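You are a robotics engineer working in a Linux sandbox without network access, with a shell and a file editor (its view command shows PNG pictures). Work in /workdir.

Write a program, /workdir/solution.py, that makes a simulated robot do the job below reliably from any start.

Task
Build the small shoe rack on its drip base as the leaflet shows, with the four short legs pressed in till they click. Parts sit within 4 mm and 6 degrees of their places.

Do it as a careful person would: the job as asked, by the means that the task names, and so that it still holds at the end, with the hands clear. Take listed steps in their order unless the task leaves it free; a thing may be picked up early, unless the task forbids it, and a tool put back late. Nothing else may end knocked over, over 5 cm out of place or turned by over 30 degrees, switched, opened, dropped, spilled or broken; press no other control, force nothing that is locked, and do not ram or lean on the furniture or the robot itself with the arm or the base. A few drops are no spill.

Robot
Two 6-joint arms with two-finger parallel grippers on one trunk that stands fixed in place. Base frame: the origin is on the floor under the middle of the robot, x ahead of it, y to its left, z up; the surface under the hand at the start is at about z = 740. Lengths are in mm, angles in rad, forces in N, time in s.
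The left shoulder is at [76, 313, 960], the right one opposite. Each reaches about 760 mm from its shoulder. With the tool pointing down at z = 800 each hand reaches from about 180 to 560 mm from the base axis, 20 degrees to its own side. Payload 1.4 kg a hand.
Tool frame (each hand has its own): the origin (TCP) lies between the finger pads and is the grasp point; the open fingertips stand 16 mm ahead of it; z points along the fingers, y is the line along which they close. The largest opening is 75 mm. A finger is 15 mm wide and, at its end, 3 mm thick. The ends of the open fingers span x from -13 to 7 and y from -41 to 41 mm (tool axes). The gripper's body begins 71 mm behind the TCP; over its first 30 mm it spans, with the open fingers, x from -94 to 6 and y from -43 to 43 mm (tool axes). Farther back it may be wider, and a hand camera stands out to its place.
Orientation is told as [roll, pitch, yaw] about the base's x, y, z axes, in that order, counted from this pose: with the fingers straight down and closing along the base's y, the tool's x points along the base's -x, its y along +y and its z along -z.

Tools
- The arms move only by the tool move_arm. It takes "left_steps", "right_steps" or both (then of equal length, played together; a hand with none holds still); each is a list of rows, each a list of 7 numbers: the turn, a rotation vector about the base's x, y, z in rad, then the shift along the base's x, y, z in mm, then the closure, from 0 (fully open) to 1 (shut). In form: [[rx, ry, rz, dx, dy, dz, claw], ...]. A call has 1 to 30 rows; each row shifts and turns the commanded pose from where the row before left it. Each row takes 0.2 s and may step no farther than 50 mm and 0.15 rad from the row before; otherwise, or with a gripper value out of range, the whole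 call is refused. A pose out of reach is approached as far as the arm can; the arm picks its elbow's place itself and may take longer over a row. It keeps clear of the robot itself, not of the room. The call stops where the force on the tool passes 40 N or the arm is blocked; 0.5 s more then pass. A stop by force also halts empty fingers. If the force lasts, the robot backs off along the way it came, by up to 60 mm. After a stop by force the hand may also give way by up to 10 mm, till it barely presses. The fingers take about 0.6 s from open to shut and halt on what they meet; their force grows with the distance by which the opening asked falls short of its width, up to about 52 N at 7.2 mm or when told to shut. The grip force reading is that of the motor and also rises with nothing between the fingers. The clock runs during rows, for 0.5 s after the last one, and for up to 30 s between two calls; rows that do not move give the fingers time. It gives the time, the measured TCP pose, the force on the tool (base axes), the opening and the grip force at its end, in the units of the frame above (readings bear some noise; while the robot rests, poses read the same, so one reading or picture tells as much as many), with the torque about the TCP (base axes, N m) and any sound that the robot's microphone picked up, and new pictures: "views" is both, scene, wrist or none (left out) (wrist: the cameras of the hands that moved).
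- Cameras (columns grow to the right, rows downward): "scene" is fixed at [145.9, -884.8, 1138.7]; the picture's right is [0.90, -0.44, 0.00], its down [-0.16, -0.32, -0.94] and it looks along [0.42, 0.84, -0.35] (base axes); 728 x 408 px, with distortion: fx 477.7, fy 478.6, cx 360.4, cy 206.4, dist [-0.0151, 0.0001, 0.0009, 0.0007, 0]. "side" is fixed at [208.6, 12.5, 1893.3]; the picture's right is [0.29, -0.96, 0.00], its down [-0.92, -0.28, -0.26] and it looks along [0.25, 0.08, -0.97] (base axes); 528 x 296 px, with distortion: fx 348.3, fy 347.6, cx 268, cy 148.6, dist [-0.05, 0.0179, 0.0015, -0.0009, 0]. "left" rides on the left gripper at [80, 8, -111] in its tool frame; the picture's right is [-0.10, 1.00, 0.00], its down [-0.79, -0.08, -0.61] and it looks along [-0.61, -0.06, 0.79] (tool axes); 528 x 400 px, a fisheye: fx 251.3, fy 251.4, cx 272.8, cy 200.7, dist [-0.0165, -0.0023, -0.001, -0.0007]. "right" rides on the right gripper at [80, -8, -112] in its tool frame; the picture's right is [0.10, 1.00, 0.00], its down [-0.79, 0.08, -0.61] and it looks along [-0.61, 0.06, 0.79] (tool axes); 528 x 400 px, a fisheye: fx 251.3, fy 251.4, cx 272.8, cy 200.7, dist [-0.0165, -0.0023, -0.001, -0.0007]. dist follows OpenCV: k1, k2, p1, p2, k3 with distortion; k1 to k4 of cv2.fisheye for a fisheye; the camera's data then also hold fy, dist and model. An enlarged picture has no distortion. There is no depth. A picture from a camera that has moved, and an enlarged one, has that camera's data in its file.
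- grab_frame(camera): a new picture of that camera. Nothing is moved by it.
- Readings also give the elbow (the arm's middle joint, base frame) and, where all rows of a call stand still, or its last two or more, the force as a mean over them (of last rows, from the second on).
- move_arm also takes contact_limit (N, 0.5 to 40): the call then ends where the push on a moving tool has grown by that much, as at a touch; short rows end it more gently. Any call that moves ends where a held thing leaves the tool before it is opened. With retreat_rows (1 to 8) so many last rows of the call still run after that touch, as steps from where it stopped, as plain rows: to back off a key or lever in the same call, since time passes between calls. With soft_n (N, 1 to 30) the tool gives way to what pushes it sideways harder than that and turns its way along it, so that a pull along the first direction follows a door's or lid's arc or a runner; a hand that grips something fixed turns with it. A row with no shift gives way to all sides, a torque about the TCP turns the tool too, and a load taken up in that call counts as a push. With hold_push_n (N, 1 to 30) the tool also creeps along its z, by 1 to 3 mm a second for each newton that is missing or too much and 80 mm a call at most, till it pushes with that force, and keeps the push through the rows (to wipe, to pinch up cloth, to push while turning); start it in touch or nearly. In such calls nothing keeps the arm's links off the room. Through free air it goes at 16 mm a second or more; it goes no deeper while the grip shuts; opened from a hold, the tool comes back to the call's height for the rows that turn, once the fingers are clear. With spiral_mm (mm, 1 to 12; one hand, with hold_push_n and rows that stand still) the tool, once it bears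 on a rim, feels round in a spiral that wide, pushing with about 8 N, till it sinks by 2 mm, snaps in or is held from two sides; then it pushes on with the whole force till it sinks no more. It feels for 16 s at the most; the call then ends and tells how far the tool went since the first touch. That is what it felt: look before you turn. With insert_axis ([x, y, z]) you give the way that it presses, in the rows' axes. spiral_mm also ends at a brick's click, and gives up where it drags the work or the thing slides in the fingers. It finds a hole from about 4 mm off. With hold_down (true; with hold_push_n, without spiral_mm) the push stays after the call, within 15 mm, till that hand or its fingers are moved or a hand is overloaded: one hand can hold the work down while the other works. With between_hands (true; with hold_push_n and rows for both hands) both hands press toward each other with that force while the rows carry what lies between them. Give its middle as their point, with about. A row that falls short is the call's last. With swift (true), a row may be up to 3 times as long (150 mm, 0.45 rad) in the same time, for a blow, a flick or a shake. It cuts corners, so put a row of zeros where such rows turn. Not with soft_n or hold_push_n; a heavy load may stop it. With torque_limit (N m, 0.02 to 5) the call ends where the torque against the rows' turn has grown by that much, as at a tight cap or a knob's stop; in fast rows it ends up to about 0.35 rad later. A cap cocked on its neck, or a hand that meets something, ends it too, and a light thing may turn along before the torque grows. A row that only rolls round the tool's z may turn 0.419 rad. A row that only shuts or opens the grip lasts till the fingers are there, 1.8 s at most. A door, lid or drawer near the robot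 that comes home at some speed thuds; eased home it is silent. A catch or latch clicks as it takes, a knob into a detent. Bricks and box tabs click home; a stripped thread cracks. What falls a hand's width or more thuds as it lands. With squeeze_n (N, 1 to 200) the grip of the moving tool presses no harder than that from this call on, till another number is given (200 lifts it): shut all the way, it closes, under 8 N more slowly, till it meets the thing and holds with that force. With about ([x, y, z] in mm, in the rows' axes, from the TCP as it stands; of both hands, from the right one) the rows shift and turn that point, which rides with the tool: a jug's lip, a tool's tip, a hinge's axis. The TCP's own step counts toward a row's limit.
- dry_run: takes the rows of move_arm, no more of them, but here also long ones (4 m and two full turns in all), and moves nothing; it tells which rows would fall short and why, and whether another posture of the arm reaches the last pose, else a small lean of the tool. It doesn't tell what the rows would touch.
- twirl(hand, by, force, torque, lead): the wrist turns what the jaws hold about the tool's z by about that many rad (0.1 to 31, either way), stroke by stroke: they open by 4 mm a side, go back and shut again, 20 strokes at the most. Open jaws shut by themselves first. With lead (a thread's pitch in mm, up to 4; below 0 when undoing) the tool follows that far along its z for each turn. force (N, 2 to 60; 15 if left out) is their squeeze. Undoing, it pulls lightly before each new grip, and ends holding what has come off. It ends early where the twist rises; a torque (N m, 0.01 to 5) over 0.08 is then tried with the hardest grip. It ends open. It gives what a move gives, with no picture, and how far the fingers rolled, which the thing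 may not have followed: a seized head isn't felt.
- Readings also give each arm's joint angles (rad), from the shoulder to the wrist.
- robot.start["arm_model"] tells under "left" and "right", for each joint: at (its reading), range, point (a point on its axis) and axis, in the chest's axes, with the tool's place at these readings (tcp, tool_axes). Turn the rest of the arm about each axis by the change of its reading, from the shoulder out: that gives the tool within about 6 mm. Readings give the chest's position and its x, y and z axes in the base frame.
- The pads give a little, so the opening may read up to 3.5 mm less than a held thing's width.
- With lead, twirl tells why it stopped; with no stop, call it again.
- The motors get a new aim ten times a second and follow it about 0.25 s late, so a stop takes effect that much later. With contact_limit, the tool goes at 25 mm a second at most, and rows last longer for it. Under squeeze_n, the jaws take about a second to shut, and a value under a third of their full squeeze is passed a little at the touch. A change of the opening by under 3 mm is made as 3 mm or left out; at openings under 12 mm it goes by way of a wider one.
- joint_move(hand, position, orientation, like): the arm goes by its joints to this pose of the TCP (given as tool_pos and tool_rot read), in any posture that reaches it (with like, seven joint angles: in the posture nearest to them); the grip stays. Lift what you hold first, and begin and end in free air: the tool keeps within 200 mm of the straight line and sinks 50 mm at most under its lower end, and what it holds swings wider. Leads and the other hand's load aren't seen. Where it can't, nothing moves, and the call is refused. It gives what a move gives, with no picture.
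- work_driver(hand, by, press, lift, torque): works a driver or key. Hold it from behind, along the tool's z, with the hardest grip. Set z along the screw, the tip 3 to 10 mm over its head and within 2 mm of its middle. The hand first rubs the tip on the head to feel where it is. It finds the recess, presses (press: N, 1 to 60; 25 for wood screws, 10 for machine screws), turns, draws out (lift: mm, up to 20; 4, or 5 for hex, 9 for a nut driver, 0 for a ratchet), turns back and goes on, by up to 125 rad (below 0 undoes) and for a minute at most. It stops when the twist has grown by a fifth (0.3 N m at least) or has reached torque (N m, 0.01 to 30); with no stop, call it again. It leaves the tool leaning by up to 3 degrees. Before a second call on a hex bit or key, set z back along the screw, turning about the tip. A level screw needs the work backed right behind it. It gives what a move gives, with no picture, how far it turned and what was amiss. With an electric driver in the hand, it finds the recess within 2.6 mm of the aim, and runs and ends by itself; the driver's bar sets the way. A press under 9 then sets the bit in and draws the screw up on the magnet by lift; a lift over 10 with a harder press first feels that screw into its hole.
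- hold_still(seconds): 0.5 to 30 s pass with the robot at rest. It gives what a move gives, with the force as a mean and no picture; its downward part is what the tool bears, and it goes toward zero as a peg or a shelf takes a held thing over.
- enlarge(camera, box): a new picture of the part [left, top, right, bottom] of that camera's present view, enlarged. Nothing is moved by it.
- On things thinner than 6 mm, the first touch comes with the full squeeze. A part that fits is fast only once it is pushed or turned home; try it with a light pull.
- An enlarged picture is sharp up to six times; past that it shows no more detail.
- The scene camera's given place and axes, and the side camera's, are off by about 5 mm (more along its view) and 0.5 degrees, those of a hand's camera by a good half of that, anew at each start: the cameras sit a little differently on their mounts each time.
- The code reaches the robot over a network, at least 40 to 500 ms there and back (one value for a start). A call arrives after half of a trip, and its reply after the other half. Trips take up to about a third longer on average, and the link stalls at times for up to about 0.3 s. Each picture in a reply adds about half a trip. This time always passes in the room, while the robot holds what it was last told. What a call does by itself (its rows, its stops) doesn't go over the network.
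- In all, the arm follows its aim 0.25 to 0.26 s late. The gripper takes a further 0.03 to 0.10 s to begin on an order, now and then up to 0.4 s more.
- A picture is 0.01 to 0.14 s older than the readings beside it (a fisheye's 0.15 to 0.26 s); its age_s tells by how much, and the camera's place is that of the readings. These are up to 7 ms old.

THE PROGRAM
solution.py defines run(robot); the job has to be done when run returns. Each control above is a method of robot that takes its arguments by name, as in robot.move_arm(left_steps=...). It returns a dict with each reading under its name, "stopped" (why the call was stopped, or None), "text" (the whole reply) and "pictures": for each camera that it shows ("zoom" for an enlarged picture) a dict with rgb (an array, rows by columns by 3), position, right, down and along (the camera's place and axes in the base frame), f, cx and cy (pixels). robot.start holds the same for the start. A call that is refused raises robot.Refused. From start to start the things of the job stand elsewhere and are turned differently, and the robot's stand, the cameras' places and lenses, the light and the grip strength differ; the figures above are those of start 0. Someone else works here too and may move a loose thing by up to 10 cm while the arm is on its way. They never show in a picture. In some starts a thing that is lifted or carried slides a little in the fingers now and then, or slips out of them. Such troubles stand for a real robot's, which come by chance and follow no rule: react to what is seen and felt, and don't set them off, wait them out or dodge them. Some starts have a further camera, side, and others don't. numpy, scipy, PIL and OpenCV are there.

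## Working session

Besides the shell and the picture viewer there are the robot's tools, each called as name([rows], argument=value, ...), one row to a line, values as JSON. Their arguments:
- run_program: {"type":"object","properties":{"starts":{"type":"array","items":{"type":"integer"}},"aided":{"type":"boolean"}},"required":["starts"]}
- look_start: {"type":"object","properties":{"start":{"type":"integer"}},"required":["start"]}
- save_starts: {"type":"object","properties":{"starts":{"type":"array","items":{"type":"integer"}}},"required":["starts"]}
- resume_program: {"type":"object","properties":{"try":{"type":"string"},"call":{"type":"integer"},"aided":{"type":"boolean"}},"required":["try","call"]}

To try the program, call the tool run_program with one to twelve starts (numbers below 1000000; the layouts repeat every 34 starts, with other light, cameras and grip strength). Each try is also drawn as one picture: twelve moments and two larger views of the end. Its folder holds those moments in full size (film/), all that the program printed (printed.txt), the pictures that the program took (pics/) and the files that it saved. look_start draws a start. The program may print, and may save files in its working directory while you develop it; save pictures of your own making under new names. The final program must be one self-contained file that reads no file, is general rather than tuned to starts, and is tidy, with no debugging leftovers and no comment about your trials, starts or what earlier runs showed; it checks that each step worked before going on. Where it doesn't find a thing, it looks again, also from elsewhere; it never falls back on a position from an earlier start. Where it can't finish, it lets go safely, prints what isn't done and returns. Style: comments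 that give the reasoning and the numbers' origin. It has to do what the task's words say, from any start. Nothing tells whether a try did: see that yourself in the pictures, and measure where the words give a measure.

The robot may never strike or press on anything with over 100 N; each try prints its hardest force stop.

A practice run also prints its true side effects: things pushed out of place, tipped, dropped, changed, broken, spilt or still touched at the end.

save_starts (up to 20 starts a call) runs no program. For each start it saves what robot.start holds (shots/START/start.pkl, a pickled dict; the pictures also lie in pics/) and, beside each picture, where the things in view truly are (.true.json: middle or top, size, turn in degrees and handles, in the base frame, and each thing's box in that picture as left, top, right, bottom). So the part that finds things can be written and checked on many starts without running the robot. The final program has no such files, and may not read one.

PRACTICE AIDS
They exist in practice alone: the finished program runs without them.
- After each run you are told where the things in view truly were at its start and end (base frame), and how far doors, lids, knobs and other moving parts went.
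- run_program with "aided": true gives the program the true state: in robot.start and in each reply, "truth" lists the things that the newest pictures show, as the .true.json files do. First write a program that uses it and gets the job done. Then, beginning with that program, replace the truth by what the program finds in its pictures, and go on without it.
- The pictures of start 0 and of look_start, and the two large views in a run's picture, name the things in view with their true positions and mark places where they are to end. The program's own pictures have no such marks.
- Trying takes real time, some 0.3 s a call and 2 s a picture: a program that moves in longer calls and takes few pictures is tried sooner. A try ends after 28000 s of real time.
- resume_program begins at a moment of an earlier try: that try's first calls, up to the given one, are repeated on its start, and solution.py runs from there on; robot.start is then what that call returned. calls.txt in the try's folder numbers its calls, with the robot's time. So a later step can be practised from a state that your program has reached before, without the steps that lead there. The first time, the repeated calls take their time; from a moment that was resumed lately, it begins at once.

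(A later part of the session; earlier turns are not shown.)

```bash
cd /workdir && cat src/g_job.py | head -420
```

```text
# ------------------------------------------------------------------------------------------------
# The job.
# ------------------------------------------------------------------------------------------------
BASE_SEAT, BAR_DEPTH = 8.0, 20.0
RISE = {"leg": LEG - BAR_DEPTH, "post": POST - BAR_DEPTH, "bar": POCKET_FLOOR}  # to the seat of the next part
HANDOVER, DETOUR = 3.0, 15.0  # costs, beside those of postures and gaps: of a handover, and of a further change of grip
IN_PADS = spread(2, 0.3, 2, 0.4, 2, 0.4), spread(5, 0.3, 5, 0.4, 2, 0.4)  # a held part can shift and turn only along the pads
NUDGED = spread(2, 2, 0, 0, 0, 1)         # a thing on the table that is about to be picked from
DEPTH = {"leg": BOSS_TOP - BASE_SEAT, "post": BAR_DEPTH, "handle": BAR_DEPTH, "bar": BAR_DEPTH, "rod": 12.0}
TIPS = {"leg": [[0, 0, 0]], "post": [[0, 0, 0]], "rod": [[0, -SOCKET_X, 0], [0, SOCKET_X, 0]],
        "bar": [[0, -SOCKET_Y, 0], [0, SOCKET_Y, 0]], "handle": [[0, -SOCKET_Y, 0], [0, SOCKET_Y, 0]]}
PLAY = {"leg": spread(0.2, 0.2, 0.5, 0.7, 0.7, 0), "post": spread(0.6, 0.6, 0.5, 1.5, 1.5, 0),
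        "bar": spread(1.5, 1.5, 0.7, 0.7, 1.5, 0.7), "rod": spread(1, 2, 0.7, 0.3, 0, 0.3),
        "handle": spread(1.5, 1.5, 0.7, 0.7, 2, 0.7)}
# A rod has only 2 mm of play at each end. So it comes down with one end low and 5 mm short of its wall,
# slides up to that wall, and only then is its other end lowered.
SLANT = pose(rot_x(-3 * DEG))
WAY_IN = {kind: [shift(0, 0, depth + 8), shift(0, 0, depth - 9)] for kind, depth in DEPTH.items()}
WAY_IN["rod"] = [shift(0, -5, 28) @ SLANT, shift(0, -5, 12) @ SLANT, shift(0, 2.5, 12) @ SLANT, shift(0, 2, 4)]


class Slot:
    """A place in the rack. It follows the parts that carry it, as they were last seen."""

    def __init__(self, kind, base, x, y, under=()):
        self.kind, self.base, self.x, self.y, self.under, self.part = kind, base, x, y, under, None
        self.z = under[0].z + RISE[under[0].kind] + ROD_R * (kind == "rod") if under else TABLE + BASE_SEAT

    @property
    def carriers(self):
        return [slot.part for slot in self.under]

    def pose(self):
        base, under = self.base.pose, [slot.part.pose if slot.part else slot.pose() for slot in self.under]
        if self.kind == "leg":
            return base @ shift(self.x, self.y, BASE_SEAT)
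        if self.kind in ("post", "handle"):
            y = self.y * np.sign(under[0][:3, 1] @ base[:3, 1])
            return pose(rot_z(yaw_of(under[0])), [*apply(under[0], [0, y, RISE["bar"]])[:2], self.z])
        if self.kind == "bar":  # its pockets face the middle
            ends = np.array([apply(T, [0, 0, RISE[self.under[0].kind] + BAR_DEPTH]) for T in under])
            along = -np.sign(self.x) * base[:3, 1]
        else:
            ends = np.array([apply(T, [0, self.y * np.sign(T[:3, 1] @ base[:3, 1]), POCKET_FLOOR + ROD_R]) for T in under])
            along = base[:3, 0]
        along = (ends[1] - ends[0]) * np.sign((ends[1] - ends[0]) @ along)
        return pose(rot_z(np.arctan2(-along[0], along[1])), [*ends.mean(0)[:2], self.z])


def rack_slots(base):
    """All places, as the leaflet's steps 2 to 8."""
    ends, sides = (-SOCKET_X, SOCKET_X), (-SOCKET_Y, SOCKET_Y)
    pegs = [Slot("leg", base, x, y) for x in ends for y in sides]
    steps = [pegs]
    for tier in range(2):
        bars = [Slot("bar", base, x, 0, [peg for peg in pegs if peg.x == x]) for x in ends]
        rods = [Slot("rod", base, 0, y, bars) for y in (-POCKET_PITCH, 0, POCKET_PITCH)]
        pegs = [Slot("post", base, bar.x, y, [bar]) for bar in bars for y in sides]
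        steps += [bars, rods, [Slot("handle", base, bar.x, 0, [bar]) for bar in bars] if tier else pegs]
    return steps


class Job(Table):
    def __init__(self, robot):
        super().__init__(robot)
        self.steps = []                            # the slots
        self.tried, self.past = [], [np.zeros(3)]  # the parts and the lookouts that were tried for the present one
        self.base_stays = False

    def stand_off(self, arm, T, opening=None):
        """The nearest pose above or behind T that is well clear of all things, with a free line to T.
        The less the arm is known there, the more room it keeps."""
        other, results = self.other(arm), []
        room = min(10 + 2.5 * norm(arm.calibration.doubt(arm.calibration.joints(T))[:3]), FAR)
        for direction in (EZ, -T[:3, 2], unit(EZ - T[:3, 2]), unit(-T[:3, 2] * [1, 1, 0] + 0.2 * EZ)):
            line = np.array([shift(*(d * direction)) @ T for d in range(0, 121, 8)])
            q = arm.calibration.joints(line)
            gaps = clearance(arm.balls(q, opening, loaded=False), self.obstacles(), other.balls(other.q[None])[0])
            cost = posture_cost(q)
            for k in range(3, len(line)):
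                results.append((cost[k] - min(gaps[1:k].min(), 6) - min(gaps[k], room) / 2 + 0.1 * k, len(results), line[k]))
        return min(results)[2]

    # -- picking ---------------------------------------------------------------------------------
    def close_on(self, arm, part, twin, grip):
        """Brings the hand to the pose part.pose @ twin @ grip, and shuts it."""
        kind, other, root, opening = part.kind, self.other(arm), part.chain()[-1], WIDTH[part.kind] + 2 * MARGIN

        def goal():
            return part.pose @ twin @ grip

        def gate():
            return goal() @ shift(0, 0, -45) if other.held is part else self.stand_off(arm, goal(), opening)

        self.go(arm, gate(), opening)
        for _ in range(3):  # a look that corrects much has started far off, and is checked by another
            before = inv(arm.pose) @ goal()
            if other.held is part:
                shares = self.look([arm], [other.hand])
            else:
                root.sigma = np.maximum(root.sigma, NUDGED * (root is not self.base))
                shares = self.look([arm], list(dict.fromkeys([root, part])), lambda: [part.corners()] * (kind == "bar"))
            if shares.get(part, 0) < GONE - 0.05:
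                raise Missing(part)
            change, T = norm((inv(arm.pose) @ goal() - before)[:3, 3]), gate()
            arm.line(T, step=6)
            arm.settle(T, within=1.5, tries=2)
            if change < 7:
                break
        arm.enter(goal())
        arm.settle(goal(), within=1.2, tries=2)
        if kind != "base" and part.shape.distance(grip[None, :3, 3])[0] > 5:  # the fingertips go down to the table
            arm.line(goal() @ shift(0, 0, 6), step=2, learn=0)
        arm.set_opening(0)
        if abs(arm.width - WIDTH[kind] + 1.5) > 3.5:
            arm.set_opening(opening)
            raise Trouble(f"the fingers missed the {kind}")

    def grasp(self, arm, part, twin, grip):
        self.close_on(arm, part, twin, grip)
        slip = untwist(inv(arm.pose) @ part.pose @ twin @ grip) * [1, 0, 1, 0, 1, 0]
        arm.grip.put(arm.hand, twist(slip), IN_PADS[part.kind == "rod"])
        part.put(arm.grip, inv(grip), np.zeros(6))
        arm.held, self.other(arm).held = part, None

    def let_go(self, arm, parent, place, sigma):
        """Opens the fingers on a part that is supported at `place`, and takes the hand away."""
        part = arm.held
        arm.relax()
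        arm.held = None
        part.put(parent, place if parent is None else inv(parent.pose) @ place, sigma)
        self.withdraw(arm, part)

    def withdraw(self, arm, part):
        arm.set_opening(WIDTH[part.kind] + 2 * MARGIN)
        arm.line(self.stand_off(arm, arm.pose), step=6)

    def pick(self, arm, part, k):
        """Lifts a part by its grip number k, unless the hand has it already."""
        if arm.held is not part:
            grip = GRIPS[part.kind][0][k]
            twin = inv(part.pose) @ reach_table(arm, part.kind, part.pose, grip[None], self.obstacles(), True)[1][0]
            self.tried.append(part)
            self.park(self.other(arm))
            self.grasp(arm, part, twin, grip)
            arm.line(raised(arm.pose, LIFT[part.kind]), step=5)
            self.tried.pop()

    def hand_over(self, giver, meeting, twin, grip):
        part, taker = giver.held, self.other(giver)
        self.go(giver, meeting)
        self.grasp(taker, part, twin, grip)
        giver.set_opening(WIDTH[part.kind] + 2 * MARGIN)
        giver.line(giver.pose @ shift(0, 0, -45))
        self.park(giver)

    # -- placing ---------------------------------------------------------------------------------
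    def watch(self, arm, points, past):
        """A camera can't tell distance well, so the other arm comes to look at the points from across
        this one's line of sight. Returns the arms that look."""
        watcher, eye = self.other(arm), arm.eye.pose
        blind, urgent = unit((points - eye[:3, 3]) * [1, 1, 0]), 1.5 - 0.5 * in_sight(apply(inv(eye), points), 0.9)

        def worth(eyes):
            rays = points - eyes[:, None]
            across, steep = abs(np.cross(unit(rays * [1, 1, 0]), blind)[..., 2]), -unit(rays)[..., 2]
            return (urgent * (0.2 + across) * np.clip(steep / 0.35, 0, 1) * np.clip((0.95 - steep) / 0.25, 0.3, 1)
                    / np.maximum(norm(rays), 200) * np.clip(cdist(eyes, past).min(1, keepdims=True) / 80, 0.1, 1))

        for _ in range(3):
            total, T = self.lookout(watcher, points, worth, 0.7)
            past.append((T @ watcher.eye.rel)[:3, 3])
            if total > 0 and self.route(watcher, T, 0) is not None:
                self.go(watcher, T, opening=0)
                return [arm, watcher]
        return [arm]

    def insert(self, arm, slot, twin):
        """Brings the held part into its slot, such that it has the pose slot.pose() @ twin there."""
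        part, kind, past = arm.held, slot.kind, [np.zeros(3)]
        tips, way_in = np.array(TIPS[kind], float), WAY_IN[kind]

        def tool(place):
            return slot.pose() @ place @ twin @ inv(arm.grip.rel @ part.rel)

        def offsets():
            return apply(inv(slot.pose()) @ part.pose @ inv(twin), tips) - tips

        def ends():
            return [apply(slot.pose(), tip + [[0, 0, DEPTH[kind] - 12], [0, 0, DEPTH[kind] + 22]]) for tip in tips]

        self.go(arm, tool(raised(way_in[0], 6)))
        for _ in range(4):
            arm.shake(tool(raised(way_in[0], 6)))
            lookers = self.watch(arm, apply(slot.pose(), tips + [0, 0, DEPTH[kind] + 5]), past)
            for _ in range(3):  # a look that corrects much has started far off, and is checked by another
                before = offsets()
                self.check_hold(arm, self.look(lookers, slot.carriers, ends), slot)
                change = norm((offsets() - before)[:, :2]).max()
                self.note_look(kind, before, offsets())
                arm.line(tool(way_in[0]), step=4)
                arm.settle(tool(way_in[0]), apply(arm.grip.rel @ part.rel @ inv(twin), tips))
                if change < 3:
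                    break
            arm.clicked = False
            for place in way_in[1:]:
                arm.line(tool(place), step=2, learn=0)
            if offsets()[:, 2].max() < DEPTH[kind] - 4:
                arm.line(tool(shift(0, 0, -2)), step=3, learn=0)
            for push in (3,) if kind == "rod" else (3, 5, 7):  # wriggling lets the chamfers lead the hand
                height = offsets()[:, 2].mean()
                arm.shake(tool(shift(0, 0, max(height - 3, 0))), (0, 0, -push), learn=0, size=0.7 if kind == "rod" else 1)
                if offsets()[:, 2].mean() < 1 and height < 3.5:
                    break
            if kind == "leg" and offsets()[0, 2] < 10:
                self.press(arm)
            elif offsets()[:, 2].mean() > 2:
                self.look(lookers, slot.carriers, ends)
            self.note_look('in', offsets(), offsets())
            if arm.clicked if kind == "leg" else offsets()[:, 2].max() < 7:
                break
            arm.relax()
            arm.line(raised(arm.pose, way_in[0][2, 3] + 6 - offsets()[:, 2].mean()), step=4)
        else:
            raise Trouble(f"the {kind} doesn't go in")
        slot.part = part
        self.let_go(arm, self.base, slot.pose(), PLAY[kind])
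        if kind != "leg":
            self.verify([slot], lookers, ends)

    def press(self, arm):
        """Pushes a leg home. It clicks at 7 to 15 N; from about 25 N on the arm counts as blocked."""
        for push in (10, 14, 18, 21, 24):
            if not arm.clicked:
                try:
                    arm.line(arm.pose, force=(0, 0, -push), learn=0, rest=3)
                except Trouble:
                    return

    def check_hold(self, arm, shares, slot):
        if shares.get(arm.held, 1) < GONE - 0.1:
            raise Trouble(f"the {slot.kind} doesn't show in the fingers")
        for body in slot.carriers or [self.base]:
            if shares.get(body, 1) < GONE - 0.1:
                raise Missing(body)

    def verify(self, slots, arms, close=None):
        """Looks whether the parts sit in these slots. One that doesn't is taken as loose again."""
        for slot in slots:
            slot.part.sigma = PLAY[slot.kind] + spread(0, 0, 2, 0.7 * (len(TIPS[slot.kind]) > 1), 0, 0)
        shares = self.look(arms, list(dict.fromkeys(b for slot in slots for b in slot.carriers + [slot.part])), close)
        for slot in slots:
            part, tips = slot.part, np.array(TIPS[slot.kind], float)
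            off = apply(inv(slot.pose()) @ part.pose, tips) - tips
            part.sigma = PLAY[slot.kind]
            self.note_look('PLACED ' + slot.kind + f' {shares.get(part, -1):.2f}', off, off)
            if shares.get(part, 1) < GONE - 0.05 or off[:, 2].max() > 3.5:
                slot.part, part.home = None, part.rel
                raise Trouble(f"the {slot.kind} doesn't sit in its place")

    def note_look(self, *a):
        pass

    # -- choosing --------------------------------------------------------------------------------
    def pick_costs(self, parts):
        """For each arm and part, what each grip costs. A part in a hand is the only choice, as it is held.
        A pick that went wrong makes that part dearer."""
        costs = {}
        for arm in self.arms:
            if arm.held:
                same = abs(GRIPS[arm.held.kind][0] - inv(arm.held.rel)).max((1, 2)) < 1e-3
                return {(arm, arm.held): np.where(same, 0, np.inf)}
        for arm, part in itertools.product(self.arms, parts):
            cost = reach_table(arm, part.kind, part.pose, GRIPS[part.kind][0], self.obstacles(), True)[0]
            costs[arm, part] = cost + 1.5 * self.tried.count(part)
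        return costs

    def handovers(self, here, there):
        """Plans in which one hand picks a part and the other takes it over."""
        firsts, plans = {}, []
        picks = [(c + more, arm, k, part) for (arm, part), cost in here.items()
                 for k, (c, more) in enumerate(zip(cost, GRIPS[part.kind][1] + crowding(part.kind))) if c < np.inf]
        for _, arm, k, part in sorted(picks, key=lambda pick: pick[0]):
            firsts.setdefault((arm, k), part)
        for (arm, k), part in list(firsts.items())[:8]:
            (grips, liking), taker = GRIPS[part.kind], self.other(arm)
            cost, *handover = plan_handover(arm, taker, part.kind, grips[k], np.minimum(there[taker], 2 * liking + DETOUR),
                                            self.obstacles())
            plans.append((here[arm, part][k] + liking[k] + HANDOVER + cost, arm, part, k, handover))
        return plans

    def astray(self):
        """Parts that have fallen or sit badly. They are in the way of any other, and are taken first."""
        used = [slot.part for step in self.steps for slot in step]
        return [b for b in self.things if b.parent is self.base and b not in used]

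    def fill(self, slot):
        """Brings a part into the slot in the easiest way, or else takes one step toward that."""
        kind, (grips, liking) = slot.kind, GRIPS[slot.kind]
        astray = [b for b in self.astray() if b.kind == kind]
        here = self.pick_costs(astray or [b for b in self.things if b.kind == kind and b.parent is not self.base])
        if not here:
            raise DeadEnd(f"no {kind} is left")
        if slot in self.steps[1]:  # bars near the base go first: they are hard to get at once the rack is tall
            gap = {bar: self.base.shape.distance(apply(inv(self.base.pose), bar.corners())).min() for _, bar in here}
            here = {(arm, bar): cost + 2.5 * ramp(gap[bar], 20, 70) for (arm, bar), cost in here.items()}
        there = {arm: reach_table(arm, kind, slot.pose(), grips, self.obstacles(*astray))[0] + liking for arm in self.arms}
        plans = [(cost[k] + there[arm][k], arm, part, k, None) for (arm, part), cost in here.items()
                 for k in [np.argmin(cost + there[arm])]]
        direct = min(plan[0] for plan in plans)
        if kind == "bar" and direct > 9 and self.restage(here, there, direct - 2):
            return
        if direct > (9 if kind == "bar" else 6):
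            plans += self.handovers(here, there)
        cost, arm, part, k, handover = min(plans, key=lambda plan: plan[0])
        self.note(kind, cost, arm.side, grips[k], tuple(handover) if handover else None)
        if cost == np.inf:
            if kind == "bar" or not self.restage(here, there):
                raise Trouble(f"no hand can bring a {kind} to its place")
            return
        self.pick(arm, part, k)
        if handover:
            self.hand_over(arm, *handover)
        else:
            place = reach_table(arm, kind, slot.pose(), grips[k, None], self.obstacles())[1][0]
            self.insert(arm, slot, inv(slot.pose()) @ place)

    def note(self, *a):
        pass

    # -- making room -----------------------------------------------------------------------------
    def free_spots(self, part, bodies):
        """Places on the table, well clear of the bodies, where a part may be stood."""
        front = front_of(self.obstacles()) + 8
        spots = np.array([raised(on_table(x, y, yaw * DEG), -part.shape.low[2]) for x in np.arange(front, 620, 25)
                          for y in range(-425, 426, 25) for yaw in range(0, 360, 15)])
        spots = spots[placed(spots, part.shape.balls)[:, :, 0].min(1) >= front]
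        return spots[side_gap(spots, part.shape.balls[::2], [b for b in bodies if b.parent is None]) > 18]

    def restage(self, here, there=None, limit=np.inf, keep_clear=()):
        """Stands one of the parts in `here` somewhere else on the table, such that taking it from there to a
        place whose grips cost `there` costs less than the limit. Tells whether that could be done."""
        results = []
        for part in {part for _, part in here}:
            kind, (grips, liking) = part.kind, GRIPS[part.kind]
            bodies = self.obstacles(part) + list(keep_clear)
            spots = self.free_spots(part, bodies)
            before = {arm: cost + liking for (arm, p), cost in here.items() if p is part}
            after = there or {arm: liking for arm in self.arms}

            def rough(costs):
                return np.min([(posture_cost(inverse(spots[:, None] @ grips[best], arm.side)) + cost[best]).min(1)
                               for arm, cost in costs.items() for best in [np.argsort(cost)[:24:2]]], 0)

            total = rough(before) + rough(after)
            for spot in spots[[k for k in np.argsort(total)[:240:12] if total[k] < np.inf]]:
                at = {arm: reach_table(arm, kind, spot, grips, bodies) for arm in self.arms}
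                onward = min((at[arm][0] + after[arm]).min() for arm in self.arms)
                results += [(cost[k] + at[arm][0][k] + onward, arm, part, k, spot, at[arm][1][k]) for arm, cost in before.items()
                            for k in [np.argmin(cost + at[arm][0])] if onward < limit]
        cost, arm, part, k, spot, place = min(results, key=lambda r: r[0], default=(np.inf,) * 6)
        if cost < np.inf:
            self.note("restage " + part.kind, cost, arm.side, GRIPS[part.kind][0][k], spot)
            self.pick(arm, part, k)
            self.stand(arm, spot, inv(spot) @ place)
        return cost < np.inf

    def stand(self, arm, spot, twin):
        part = arm.held

        def tool(height):
            return raised(spot, height) @ twin @ inv(arm.grip.rel @ part.rel)

        self.go(arm, tool(36))
        self.look([arm])
        arm.line(tool(8), step=5)
        arm.settle(tool(8), within=2)
        arm.line(tool(-3), step=2.5, learn=0)
        now = part.pose @ inv(twin)
        self.let_go(arm, None, pose(rot_z(yaw_of(now)), [*now[:2, 3], spot[2, 3]]), NUDGED)
        self.look([arm], [part])

    def within_reach(self, T, limit):
        """Whether each slot could be reached at a cost under the limit, were the base at T."""
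        base = Body("base", SHAPES["base"], rel=T)
        slots = sorted(sum(rack_slots(base), []), key=lambda s: (s.kind != "bar", -s.pose()[0, 3]))
        return all(any((reach_table(arm, s.kind, s.pose(), GRIPS[s.kind][0], bodies)[0] + GRIPS[s.kind][1]).min() < limit
                       for arm in self.arms) for bodies in (None, [base]) for s in slots)

    def plan_drag(self, path, bodies):
        """The cost, arm and grip for sliding the base through these poses."""
        (grips, liking), plans = GRIPS["base"], [(np.inf, None, None)]
        for arm in self.arms:
            q = np.array([arm.calibration.joints(T @ grips, 2) for T in path])
            cost = posture_cost(q).mean(0) + liking + arm.dislike(q[0])
            for k in np.argsort(cost)[:20]:
                balls = arm.balls(q[:, k], WIDTH["base"] + 2 * MARGIN)
                gap = min(clearance(balls, bodies).min() - 4, clearance(balls[:1], [self.base])[0])
                plans.append((cost[k] + gap_cost(gap), arm, grips[k]))
        return min(plans, key=lambda p: p[0])

    def drag(self, arm, grip, path):
        """Slides the base along the path by a boss. The round boss turns a little between the pads, so the
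        hand looks after each stretch, and goes on only while it has room for the rest."""
        base = self.base
        self.park(self.other(arm))
        self.close_on(arm, base, np.eye(4), grip)
        try:
            for T in [*path[1:], path[-1], path[-1]]:  # the base lags, and catches up at the end
                grip = inv(base.pose) @ arm.pose
                q = arm.calibration.joints(T[None] @ grip)
                if posture_cost(q)[0] > 10 or clearance(arm.balls(q), self.obstacles(base))[0] < 3:
                    break
                arm.line(T @ grip, step=4)
                now = arm.pose @ inv(grip)
                base.put(None, on_table(*now[:2, 3], yaw_of(now)), NEW)
                arm.view = self.picture(arm)
                locate([arm.view], [base], [base])
                if self.fit([arm], [arm], [arm.view], []).get(base, 0) < GONE:
```

```bash
cd /workdir && cat src/g_job.py | tail -n +421
```

```text
                    raise Missing(base)
                self.note_look('drag', way(T, base.pose)[None] * [1, 1, 1, 57, 57, 57], 0 * T[:1, :1])
        finally:
            arm.relax()
            self.withdraw(arm, base)

    def bring_near(self):
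        """Slides the empty base, as little as will do, to where all its slots are within easy reach.
        A bar that is in the way is stood aside instead; the next call then goes on."""
        base, shares = self.base, np.linspace(0, 1, 9)
        moves = np.array([[x, y, 0, 0, 0, yaw * DEG] for x in range(-200, 1, 20) for y in range(-100, 101, 25)
                          for yaw in range(-90, 91, 10)])
        paths = moved(np.tile(base.pose, (len(moves) * 9, 1, 1)), (moves[:, None] * shares[:, None]).reshape(-1, 6))
        rim, blocked = base.shape.edges[::7, :4] * [1, 1, 1, 0], {}
        for body in self.obstacles(base):
            if body.parent is None:  # the fingers need 18 mm between the base and a bar
                gaps = side_gap(paths, rim, [body]).reshape(-1, 9)
                blocked[body] = (gaps < np.minimum(gaps[:, :1] - 2 + 20 * shares, 18)).any(1)
        effort = norm(moves[:, :2]) + 180 * abs(moves[:, 5]) + sum(
            np.where(rows, 150 if body.kind == "bar" else np.inf, 0) for body, rows in blocked.items())
        for k in np.argsort(effort)[:np.isfinite(effort).sum()]:
            path, bars = paths[9 * k:9 * k + 9], [body for body, rows in blocked.items() if rows[k]]
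            if not self.within_reach(path[-1], 0.7):
                continue
            cost, arm, grip = self.plan_drag(path, self.obstacles(base, *bars))
            if cost < 5 and not bars:
                self.note("drag", cost, arm.side, grip, path[-1])
                self.drag(arm, grip, path)
                return True
            room = [Body("", base.shape, rel=T) for T in path] + [Body("", SHAPES["rack"], rel=path[-1])]
            if cost < 5 and self.restage(self.pick_costs(bars), keep_clear=room):
                return True
        return False

    # -- the whole -------------------------------------------------------------------------------
    def is_stuck(self, arm):
        """Whether the held part is still in or on another thing."""
        return arm.held and clearance(placed(arm.held.pose[None], arm.held.shape.balls), self.obstacles())[0] < -2

    def back_off(self):
        """Takes away any push, and brings both hands into free air."""
        for arm in self.arms:
            arm.relax()
            if clearance(arm.balls(arm.q[None]), self.obstacles())[0] < 6:
                arm.line(raised(arm.pose, 30) if arm.held else self.stand_off(arm, arm.pose), step=5)
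            if self.is_stuck(arm):
                raise Trouble(f"the {arm.held.kind} doesn't come free")

    def recover(self, trouble):
        """A thing that didn't show is looked at from elsewhere, and is sought if it doesn't show from there."""
        if isinstance(trouble, Dropped):
            self.forget(trouble.body)
        else:
            for arm in self.arms:
                arm.shunned += [arm.goal] * (arm.goal is not None)
        self.back_off()
        if isinstance(trouble, Missing) and trouble.body in self.obstacles():
            body = trouble.body
            views = self.overview(body.corners(), np.ones(8), self.past)
            for thing in [body.chain()[-1]] + [body] * (body.parent is not self.base or body in self.astray()):
                hit, total = tally(views, outlined(self.family(thing)))
                if hit < (GONE + 0.05) * total or (thing is body and total < 6 and len(self.past) > 2):
                    self.forget(thing)
                    break
        self.find_lost()

    def empty_slots(self):
        """In the leaflet's order; within a step, the far ones first, so that none is reached for over another."""
        return [slot for step in self.steps for slot in sorted(step, key=lambda s: -s.pose()[0, 3]) if slot.part is None]

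    def next_step(self):
        slot, loose = self.empty_slots()[0], [arm.held for arm in self.arms if arm.held] or self.astray()
        if loose and loose[0].kind != slot.kind:  # it was only being moved out of the way
            if not self.restage(self.pick_costs(loose[:1])):
                self.change_grip(loose[0])
        elif self.base_stays or self.within_reach(self.base.pose, 2.5) or not self.bring_near():
            self.base_stays = True
            self.fill(slot)

    def change_grip(self, part):
        """Passes a part from hand to hand, so that it is held as it can be stood on the table."""
        plans = self.handovers(self.pick_costs([part]), {arm: GRIPS[part.kind][1] for arm in self.arms})
        cost, arm, part, k, handover = min(plans, key=lambda plan: plan[0], default=(np.inf,) * 5)
        if cost == np.inf:
            raise Trouble("a part lies where no hand can take it")
        self.pick(arm, part, k)
        self.hand_over(arm, *handover)

    def build(self):
        """Goes on till all slots are filled. After a step that went wrong it recovers and tries anew."""
        self.steps, trouble = self.steps or rack_slots(self.base), None
        while self.empty_slots():
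            left, self.tried, self.past = len(self.empty_slots()), [], [np.zeros(3)]
            for arm in self.arms:
                arm.shunned = []
            for _ in range(20):
                try:
                    if trouble:
                        self.recover(trouble)
                    trouble = self.arms[0].goal = self.arms[1].goal = None
                    self.next_step()
                except DeadEnd:
                    raise
                except Trouble as new:
                    print(f"Trying anew: {new}.")
                    trouble = new
                if len(self.empty_slots()) < left:
                    break
            else:
                raise DeadEnd(str(trouble or "the next part can't be brought to its place"))

    def inspect(self):
        """Looks over the whole rack from three sides. Returns the slots whose parts don't show in their places."""
        slots, past = sum(self.steps, []), [np.zeros(3)]
        points = np.concatenate([slot.part.corners() for slot in slots])
        views = [view for _ in range(3) for view in self.overview(points, np.ones(len(points)), past)]
        found = agreement(samples(views, [slot.part for slot in slots]))
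        self.note_inspect(found)
        return [slot for slot in slots for hit, total in [found[slot.part]]
                if total > 12 and hit < GONE * total and not self.shows(slot.part)]

    def shows(self, part):
        """Whether a part fits two close looks from different places."""
        past = [np.zeros(3)]
        views = [view for _ in range(2) for view in self.overview(part.corners(), np.ones(8), past, True)]
        locate(views, [part], [part], tries=2)
        hit, total = tally(views, [part])
        self.note_find(part, 'shows', hit, total, 0)
        return hit >= (GONE - 0.05) * total

    def note_inspect(self, *a):
        pass

    def finish(self):
        """Sets down what the hands still hold, and takes them out of the way."""
        for arm in self.arms:
            for _ in range(3):
                try:
                    if self.is_stuck(arm):  # what it is stuck on carries it
                        self.let_go(arm, None, arm.held.pose, np.zeros(6))
                    self.back_off()
                    if arm.held and not self.restage(self.pick_costs([])):
                        self.stand(arm, raised(arm.held.pose, TABLE - arm.held.corners()[:, 2].min()), np.eye(4))
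                    self.park(arm)
                    break
                except Trouble as trouble:
                    print(f"While leaving: {trouble}.")

    def work(self):
        self.build()
        wrong = self.inspect()
        if wrong and all(slot in self.steps[-1] + self.steps[-2] for slot in wrong):  # nothing rests on these
            for slot in wrong:
                self.forget(slot.part)
                slot.part = None
            self.find_lost()
            self.build()
            wrong = self.inspect()
        if wrong:
            print(f"These parts don't seem to sit right: {', '.join(slot.kind for slot in wrong)}.")


def run(robot):
    job = Job(robot)
    try:
        job.survey()
        job.work()
    except Trouble as trouble:
        left = [slot.kind for slot in job.empty_slots()] if job.steps else ["all parts"]
        print(f"The work has stopped: {trouble}. Still to be placed: {', '.join(left) or 'nothing'}.")
    job.finish()
```

```bash
cd /workdir && cat src/e_plan.py
```

```text
# ------------------------------------------------------------------------------------------------
# Planning: which hand takes which part by which grip, and by which way it gets there.
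# ------------------------------------------------------------------------------------------------
FAR = 30.0      # mm: gaps wider than this aren't told apart
MARGIN = 7.0    # mm between each open finger and the part
FINGERTIPS = shift(0, 0, -15)  # a grip that keeps the fingers off the table under a thin part


def clearance(balls, bodies, others=()):
    """For each set of balls in a stack, the least gap to the table, the bodies and other balls."""
    points, radii = balls[..., :3], balls[..., 3]
    gaps = np.minimum(points[..., 2] - TABLE - radii, FAR)
    low, high = (points - radii[..., None]).min(1), (points + radii[..., None]).max(1)
    for body in bodies:
        T, shape = body.pose, body.shape
        middle, half = apply(T, (shape.low + shape.high) / 2), abs(T[:3, :3]) @ (shape.high - shape.low) / 2
        rows = np.flatnonzero(((low < middle + half + FAR) & (high > middle - half - FAR)).all(1))
        local = apply(inv(T), points[rows])
        i, j = np.nonzero(norm(np.maximum(np.maximum(shape.low - local, local - shape.high), 0)) - radii[rows] < FAR)
        for k in range(0, len(i), 20000):
            a, b = i[k:k + 20000], j[k:k + 20000]
            gaps[rows[a], b] = np.minimum(gaps[rows[a], b], shape.distance(local[a, b]) - radii[rows[a], b])
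    if len(others):
        reach = others[:, 3:] + FAR
        for k in np.flatnonzero(((low < (others[:, :3] + reach).max(0)) & (high > (others[:, :3] - reach).min(0))).all(1)):
            gaps[k] = np.minimum(gaps[k], (cdist(points[k], others[:, :3]) - others[:, 3]).min(1) - radii[k])
    return gaps.min(1)


def side_gap(poses, balls, bodies):
    """For a thing of balls at each of these poses, its least gap to the bodies as seen from above."""
    balls = placed(poses, balls)
    balls[..., 2] = TABLE + 500
    return clearance(balls, [Body("", block_shape(([*b.shape.low[:2], 0], [*b.shape.high[:2], 1000])), None, b.pose) for b in bodies])


def stand_gap(q):
    """The hand's gap to the room that the robot keeps it out of: its stand and the arm's foot.

    The sizes are those at which dry_run reports the robot's body; they hold to about 8 mm.
    """
    hand = np.array([[87, 0, -120, 10], [-3, -12, 8, 9], [-3, 12, 8, 9], [-44, 0, -166, 25]]
                    + [[x, y, -76, 21] for x in (-78, -10) for y in (-30, 30)], float)
    x, y, z, radius = np.moveaxis(placed(forward(q, "left"), hand), 2, 0)
    foot = arm_foot("left")
    blocks = np.array([[x - 175, z - 861], [np.hypot(x - foot[0], y - foot[1]) - 65, z - 1040]])
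    gaps = np.hypot(*np.maximum(blocks, 0).swapaxes(0, 1)) + np.minimum(blocks.max(1), 0)
    return (gaps.min(0) - radius).min(1)


def joint_room(q):
    return np.minimum(q - JOINT_LOW, JOINT_HIGH - q)


def posture_cost(q):
    """Grows as joints near their ends, the elbow gets straight and the hand nears the stand: no room is left
    there to correct. An elbow bent by 0.6 rad leaves 23 mm of reach, one bent by 0.25 only 4."""
    room = joint_room(q)
    good, cost = room.min(-1) > 0, np.full(q.shape[:-1], np.inf)
    q, room = q[good], room[good]
    cost[good] = (((0.12 / (room + 0.05)) ** 2 + 400 * np.maximum(0.04 - room, 0)).sum(1)
                  + 25 * ramp(q[:, 2] - FOREARM_RISE, 0.6, 0.25) ** 2 + 0.3 * q[:, 4] ** 2 + 0.05 * q[:, 5] ** 2 + gap_cost(stand_gap(q) / 2.5))
    return cost


def gap_cost(gap):
    """A gap of 3 mm is about what the hand may be off by after a look."""
    return np.where(gap > 0, (4 / np.maximum(gap - 1, 2)) ** 2 + 8 * np.maximum(3 - gap, 0), np.inf)


def make_grips(kind):
    """The tool's poses in a part's axes, and how little each is liked.

    The fingers close across the part and lean along it. A lean of 20 to 40 degrees lays the longest
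    line of the part on the pads, and lets the camera see the part's end.
    """
    grips = []
    for lean in range(-60, 81, 10):
        liking = ((lean - 30) / 45) ** 2
        if kind in ("leg", "post"):
            length, depths = (LEG, (9, 18)) if kind == "leg" else (POST, (20, 36))
            grips += [(pose(aim(0, lean * DEG), [0, 0, length - s]), liking + 0.5 * (s < 12)) for s in depths]
        elif kind == "rod" and -20 <= lean <= 60:
            grips += [(pose(aim(90 * DEG, lean * DEG), [0, y, 0]) @ shift(0, 0, -3), liking + (y / 40) ** 2)
                      for y in (-45, -20, 0)]
        elif kind == "bar" and -30 <= lean <= 60:
            grips += [(pose(aim(k * 90 * DEG, lean * DEG), [0, k * y, 27]), liking + (y / 40) ** 2)
                      for y in (-40, -20, 0, 20) for k in (-1, 1)]
        elif kind == "handle" and -20 <= lean <= 60:
            grips += [(pose(rot_y(side * DEG) @ aim(90 * DEG, lean * DEG), [0, y, HOOP_TOP]),
                       liking + (y / 45) ** 2 + (side / 60) ** 2) for y in (-35, 0, 35) for side in range(-60, 61, 15)]
        elif kind == "base" and 0 <= lean <= 50:  # a boss, by the fingertips, which stay above the rim
            grips += [(pose(aim(yaw * DEG, lean * DEG), [x, y, 26]) @ shift(0, 0, -9), liking)
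                      for x in (-SOCKET_X, SOCKET_X) for y in (-SOCKET_Y, SOCKET_Y) for yaw in range(0, 360, 20)]
    grips += [(grip, 10 + abs(lean) / 30) for lean in range(-40, 51, 10) for grip in spare_grips(kind, lean * DEG)]
    return np.array([g for g, _ in grips]), np.array([liking for _, liking in grips])


def spare_grips(kind, lean):
    """Grips for a part that has fallen and lies on its side, or upside down."""
    if kind in ("leg", "post"):
        length = SHAPES[kind].high[2]
        return [pose(aim(0, np.pi / 2 + lean), [0, 0, share * length]) @ FINGERTIPS for share in (0.2, 0.35, 0.5, 0.65, 0.8)]
    along = aim(90 * DEG, lean)
    if kind == "rod":
        return [pose(along, [0, y, 0]) @ FINGERTIPS for y in (-90, -45, 0)]
    if kind == "handle":
        return [pose(rot_y(side * DEG) @ along, [0, y, HOOP_TOP]) @ FINGERTIPS for y in (-35, 0, 35) for side in (-90, 90)]
    if kind == "bar":  # over its teeth, by the fingers' front halves, or else from below
        return [pose(rot_y(side * DEG) @ rot_z(end) @ along, [0, y * np.cos(end), 23]) @ shift(0, 0, -back)
                for side, back in ((-90, 10), (90, 10), (180, 5)) for end in (0, np.pi) for y in (-44, -20, 20)]
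    return []


def make_twins(kind):
    """The changes of a part's axes that leave it looking the same."""
    spins = np.arange(24) * 15 * DEG
    if kind in ("leg", "post"):
        flip = pose(rot_x(np.pi), [0, 0, LEG if kind == "leg" else POST])
        return np.array([end @ pose(rot_z(a)) for end in (np.eye(4), flip) for a in spins])
    if kind == "rod":
        return np.array([pose(rot_z(end) @ rot_y(a)) for end in (0, np.pi) for a in spins])
    return np.array([pose(rot_z(end)) for end in ((0,) if kind == "bar" else (0, np.pi))])


GRIPS = {kind: make_grips(kind) for kind in WIDTH}
TWINS = {kind: make_twins(kind) for kind in WIDTH}
LIFT = {"bar": 36, "leg": 34, "post": 34, "rod": 26, "handle": 34}  # out of a socket, and 12 mm more
# A loose bar rolls to face the pads as they shut, so the hand may take it leaning across it: degrees, cost.
ROLLS = {0: 0.0, -10: 1.5, 10: 1.5, -18: 3.0, 18: 3.0}


def reach_table(arm, kind, place, grips, bodies=None, loose=False):
    """For each grip, the cost of holding a part at `place` and of lifting it from there, and the twin of
    `place` that gives it. Without bodies, only the joints count."""
    twins, extra = TWINS[kind], 0
    if loose and kind == "bar":
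        twins = np.array([shift(0, 0, 23) @ pose(rot_y(a * DEG)) @ shift(0, 0, -23) for a in ROLLS])
        extra = np.c_[list(ROLLS.values())]
    tools = (place @ twins)[:, None] @ grips
    cost = np.full(tools.shape[:2], np.inf)
    q = inverse(tools, arm.side)
    near = (tools[..., 2, 2] < 0.3) & (joint_room(q)[..., [0, 1, 3, 4, 5]].min(-1) > -0.25)
    if near.any():
        cost[near] = sum(posture_cost(arm.calibration.joints(raised(tools[near], z), 2)) for z in (0, LIFT[kind])) / 2
    good = np.isfinite(cost)
    if bodies is not None and good.any():
        q = arm.calibration.joints(tools[good], 3)
        balls = arm.balls(q, WIDTH[kind] + 2 * MARGIN, loaded=False)
        gap = np.min([clearance(balls + [0, 0, z, 0], bodies) for z in (0, 18, LIFT[kind])], 0)
        cost[good] += gap_cost(gap) + arm.dislike(q)
    return (cost + extra).min(0), place @ twins[(cost + extra).argmin(0)]


def crowding(kind):
    """For each grip, a cost for taking up the half of the part that the other hand needs in a handover."""
    balls = placed(GRIPS[kind][0], hand_balls(WIDTH[kind]))
    along = balls[..., 1] if kind in ("handle", "rod", "bar") else SHAPES[kind].high[2] / 2 - balls[..., 2]
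    return np.maximum((along + balls[..., 3]).max(1) + 6, 0) / 10


def meeting_poses(side, bodies):
    """Tool poses in the free room before the chest, where both hands reach with ease, and their costs: a part
    that slips should fall on the table, and not far."""
    places = np.array([[[x, 0, z, 110]] for x in (330, 420, 500) for z in (900, 980, 1060, 1140)], float)
    gaps = clearance(places, bodies)
    places = places[gaps >= min(gaps.max(), 0), 0, :3]
    turns = [aim(-SIDE[side] * yaw * DEG, tilt * DEG) @ rot_z(roll * DEG)
             for yaw in range(0, 91, 15) for tilt in range(15, 106, 15) for roll in range(-105, 106, 15)]
    costs = (places[:, 2] - 900) / 300 + ramp(places[:, 0] - front_of(bodies), 60, 0)
    return np.array([pose(R, place) for place in places for R in turns]), np.repeat(costs, len(turns))


def front_of(bodies):
    """The least x to which the table is known to reach."""
    return min(b.corners()[:, 0].min() for b in bodies if b.parent is None)


def parked(arm):
    """Joint angles with the hand high up and off to its own side."""
    k = SIDE[arm.side]
    return inverse(pose(aim(k * 10 * DEG, 30 * DEG), [350, k * 430, 1060]), arm.side)


def plan_handover(giver, taker, kind, grip, wanted, bodies):
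    """The giver holds a part by `grip`; `wanted` is what each grip would cost the taker afterward.
    Returns the cost, the giver's pose, and the part's twin and the grip for the taker."""
    grips, opening = GRIPS[kind][0], WIDTH[kind] + 2 * MARGIN
    choice = [k for k in np.argsort(wanted + crowding(kind))[:24] if np.isfinite(wanted[k])]
    pairs = np.array(list(itertools.product(range(len(TWINS[kind])), choice)), int).reshape(-1, 2)
    relative = inv(grip) @ TWINS[kind][pairs[:, 0]] @ grips[pairs[:, 1]]
    balls = np.r_[hand_balls(WIDTH[kind]), hand_balls(opening)[:52]]
    cost = wanted[pairs[:, 1]]
    for width in (WIDTH[kind], opening):  # lifted by 2 m, the table doesn't count
        gap = clearance(placed(raised(relative, 2000), hand_balls(width)), [], balls + [0, 0, 2000, 0])
        cost = cost + gap_cost(gap - 3) / 2
    best = [k for k in np.argsort(cost)[:150] if np.isfinite(cost[k])]
    meetings, own = meeting_poses(giver.side, bodies)
    q = giver.calibration.joints(meetings, 2)
    own = own + posture_cost(q) + giver.dislike(q)
    meetings, own = (part[np.argsort(own)[:1500]] for part in (meetings, own))
    q = inverse(meetings[:, None] @ relative[best], taker.side)
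    total = own[:, None] + cost[best] + posture_cost(q) + taker.dislike(q)
    results = []
    for i, j in zip(*np.unravel_index(np.argsort(total, None)[:min(120, np.isfinite(total).sum())], total.shape)):
        tools = meetings[i] @ relative[best[j]] @ np.array([np.eye(4), shift(0, 0, -45)])
        mine, theirs = giver.calibration.joints(meetings[i:i + 1]), taker.calibration.joints(tools)
        fixed, moving = giver.balls(mine, opening, loaded=False), taker.balls(theirs, opening)
        room = min(clearance(fixed, bodies).min(), clearance(moving, bodies).min(),
                   clearance(moving[:, -2 - LINKS:], [], fixed[0]).min(), clearance(fixed[:, -2 - LINKS:], [], moving[0]).min())
        if room > 20:  # a taker that has to get around the giver may find no way
            coming = taker.balls(np.linspace(parked(taker), theirs[1], 15), opening)
            around_giver = 4 * (clearance(coming, [], fixed[0]).min() < 5)
            twin, k = pairs[best[j]]
            results.append((own[i] + cost[best[j]] + (posture_cost(theirs) + taker.dislike(theirs)).mean() + around_giver,
                            meetings[i], TWINS[kind][twin], grips[k]))
            if len(results) > 5 and not around_giver:
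                break
    return min(results, key=lambda r: r[0], default=(np.inf,))


def waypoints(arm, ends, count):
    """Joint angles through which a way between two ends may lead: poses above and behind them, and `count`
    random ones, each between the ends and around them."""
    rng, tools = np.random.default_rng(len(arm.shunned)), arm.calibration.true(ends)
    poses = [moved(T, np.r_[up * EZ - back * unit((T[:3, 3] - arm_foot(arm.side)) * [1, 1, 0]), 0, 0, 0])
             for T in tools for up, back in ((25, 0), (60, 0), (110, 0), (25, 40), (70, 70), (150, 50), (200, 120))]
    poses += [T @ shift(0, 0, -back) for T in tools for back in (40, 100)]
    steps = rng.normal([-20, 0, 50, 0, 0, 0], [60, 60, 50, 0.2, 0.2, 0.2], (count, 6)) * rng.uniform(0.2, 2, (count, 1))
    around = arm.calibration.joints(np.r_[poses, moved(tools[np.arange(count) % 2], steps)])
    between = ends[0] + rng.random((count, 1)) * (ends[1] - ends[0])
    between += rng.normal([0, -0.3, -0.1, 0, 0, 0], [0.2, 0.25, 0.3, 0.4, 0.2, 0.3], (count, 6))
    return np.clip(np.r_[around, between], JOINT_LOW + 0.03, JOINT_HIGH - 0.03)


def hazard(arm, q, bodies):
    """How ill the held part would fall at these joint angles: off the table's front, out of reach, or far down."""
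    if not arm.held:
        return np.zeros(len(q))
    x, _, z = placed(arm.calibration.true(q) @ arm.grip.rel @ arm.held.rel, arm.held.shape.balls).T[:3]
    return 6 * ramp(x.min(0) - front_of(bodies), 90, -30) ** 2 + 2 * ramp(x.mean(0), 600, 720) + (z.min(0) - TABLE) / 150


def cheapest(costs, passable, rounds):
    """The cheapest passable chain of legs from node 0 to node 1, or None. Only the legs of the chain that
    is the cheapest so far are checked; blocked ones are struck from the costs."""
    for _ in range(rounds):
        before, route = dijkstra(costs, indices=0, return_predecessors=True)[1], [1]
        if before[1] < 0:
            break
        while route[0]:
            route.insert(0, before[route[0]])
        for a, b in zip(route, route[1:]):
            if not passable(a, b):
                costs[a] *= 1.03  # the other legs from there are likely blocked as well
                costs[a, b] = costs[b, a] = 0
                break
        else:
            return route
    return None


def plan_route(arm, goal, bodies, other, opening=None):
    """Corners (joint angles) of a free way from where the arm is to `goal`: the shortest and safest through
    some waypoints, checked leg by leg, and as far from all things as can be. None if there is none."""
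    ends, fixed = np.array([arm.q, goal]), other.balls(other.q[None])[0]
    levers = np.array([500, 500, 400, 250, 200, 130])  # mm that the hand moves for one rad of each joint

    def gaps(q):
        balls = arm.balls(q, opening)
        load = balls[:, len(hand_balls(0)):-LINKS]  # the robot's body doesn't reach past x = 150
        return np.minimum(np.minimum(clearance(balls, bodies, fixed), stand_gap(q) - 6),
                          (load[..., 0] - load[..., 3]).min(1, initial=np.inf) - 150)

    def free(q, wanted):
        """Near the ends, the gap has only to grow from what it is there."""
        return gaps(q) >= np.minimum((tight + wanted / 130 * cdist(q * levers, ends * levers)).min(1), wanted)

    tight = gaps(ends) - 1.5
    for wanted, count in ((20, 30), (11, 60), (4, 120)):
        nodes = waypoints(arm, ends, count)
        nodes = np.r_[ends, nodes[free(nodes, wanted)]]
        lengths = cdist(nodes * levers, nodes * levers)
        costs, risks = 40 + lengths, hazard(arm, nodes, bodies)
        passable = functools.cache(lambda a, b: free(np.linspace(nodes[a], nodes[b], 4 + int(lengths[a, b] / 14)), wanted).all())
        route = cheapest(costs, passable, 5 * count)
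        if route:
            return nodes[cheapest(costs * (1 + (risks + risks[:, None]) / 2), passable, 5 * count) or route]
    return None


def eased(arm, corners):
    """Rows along the corners that start and end each leg gently, so that no corner is cut."""
    path = []
    for a, b in zip(corners, corners[1:]):
        balls = arm.balls(np.linspace(a, b, 6))[..., :3]
        length, done = max(norm(np.diff(balls, axis=0)).max(1).sum(), 1e-3), 0.0
        while done < length:
            done += min(7 + 0.7 * done, 5 + 0.45 * (length - done), 45)
            path.append(a + (b - a) * min(done / length, 1))
    return path
```

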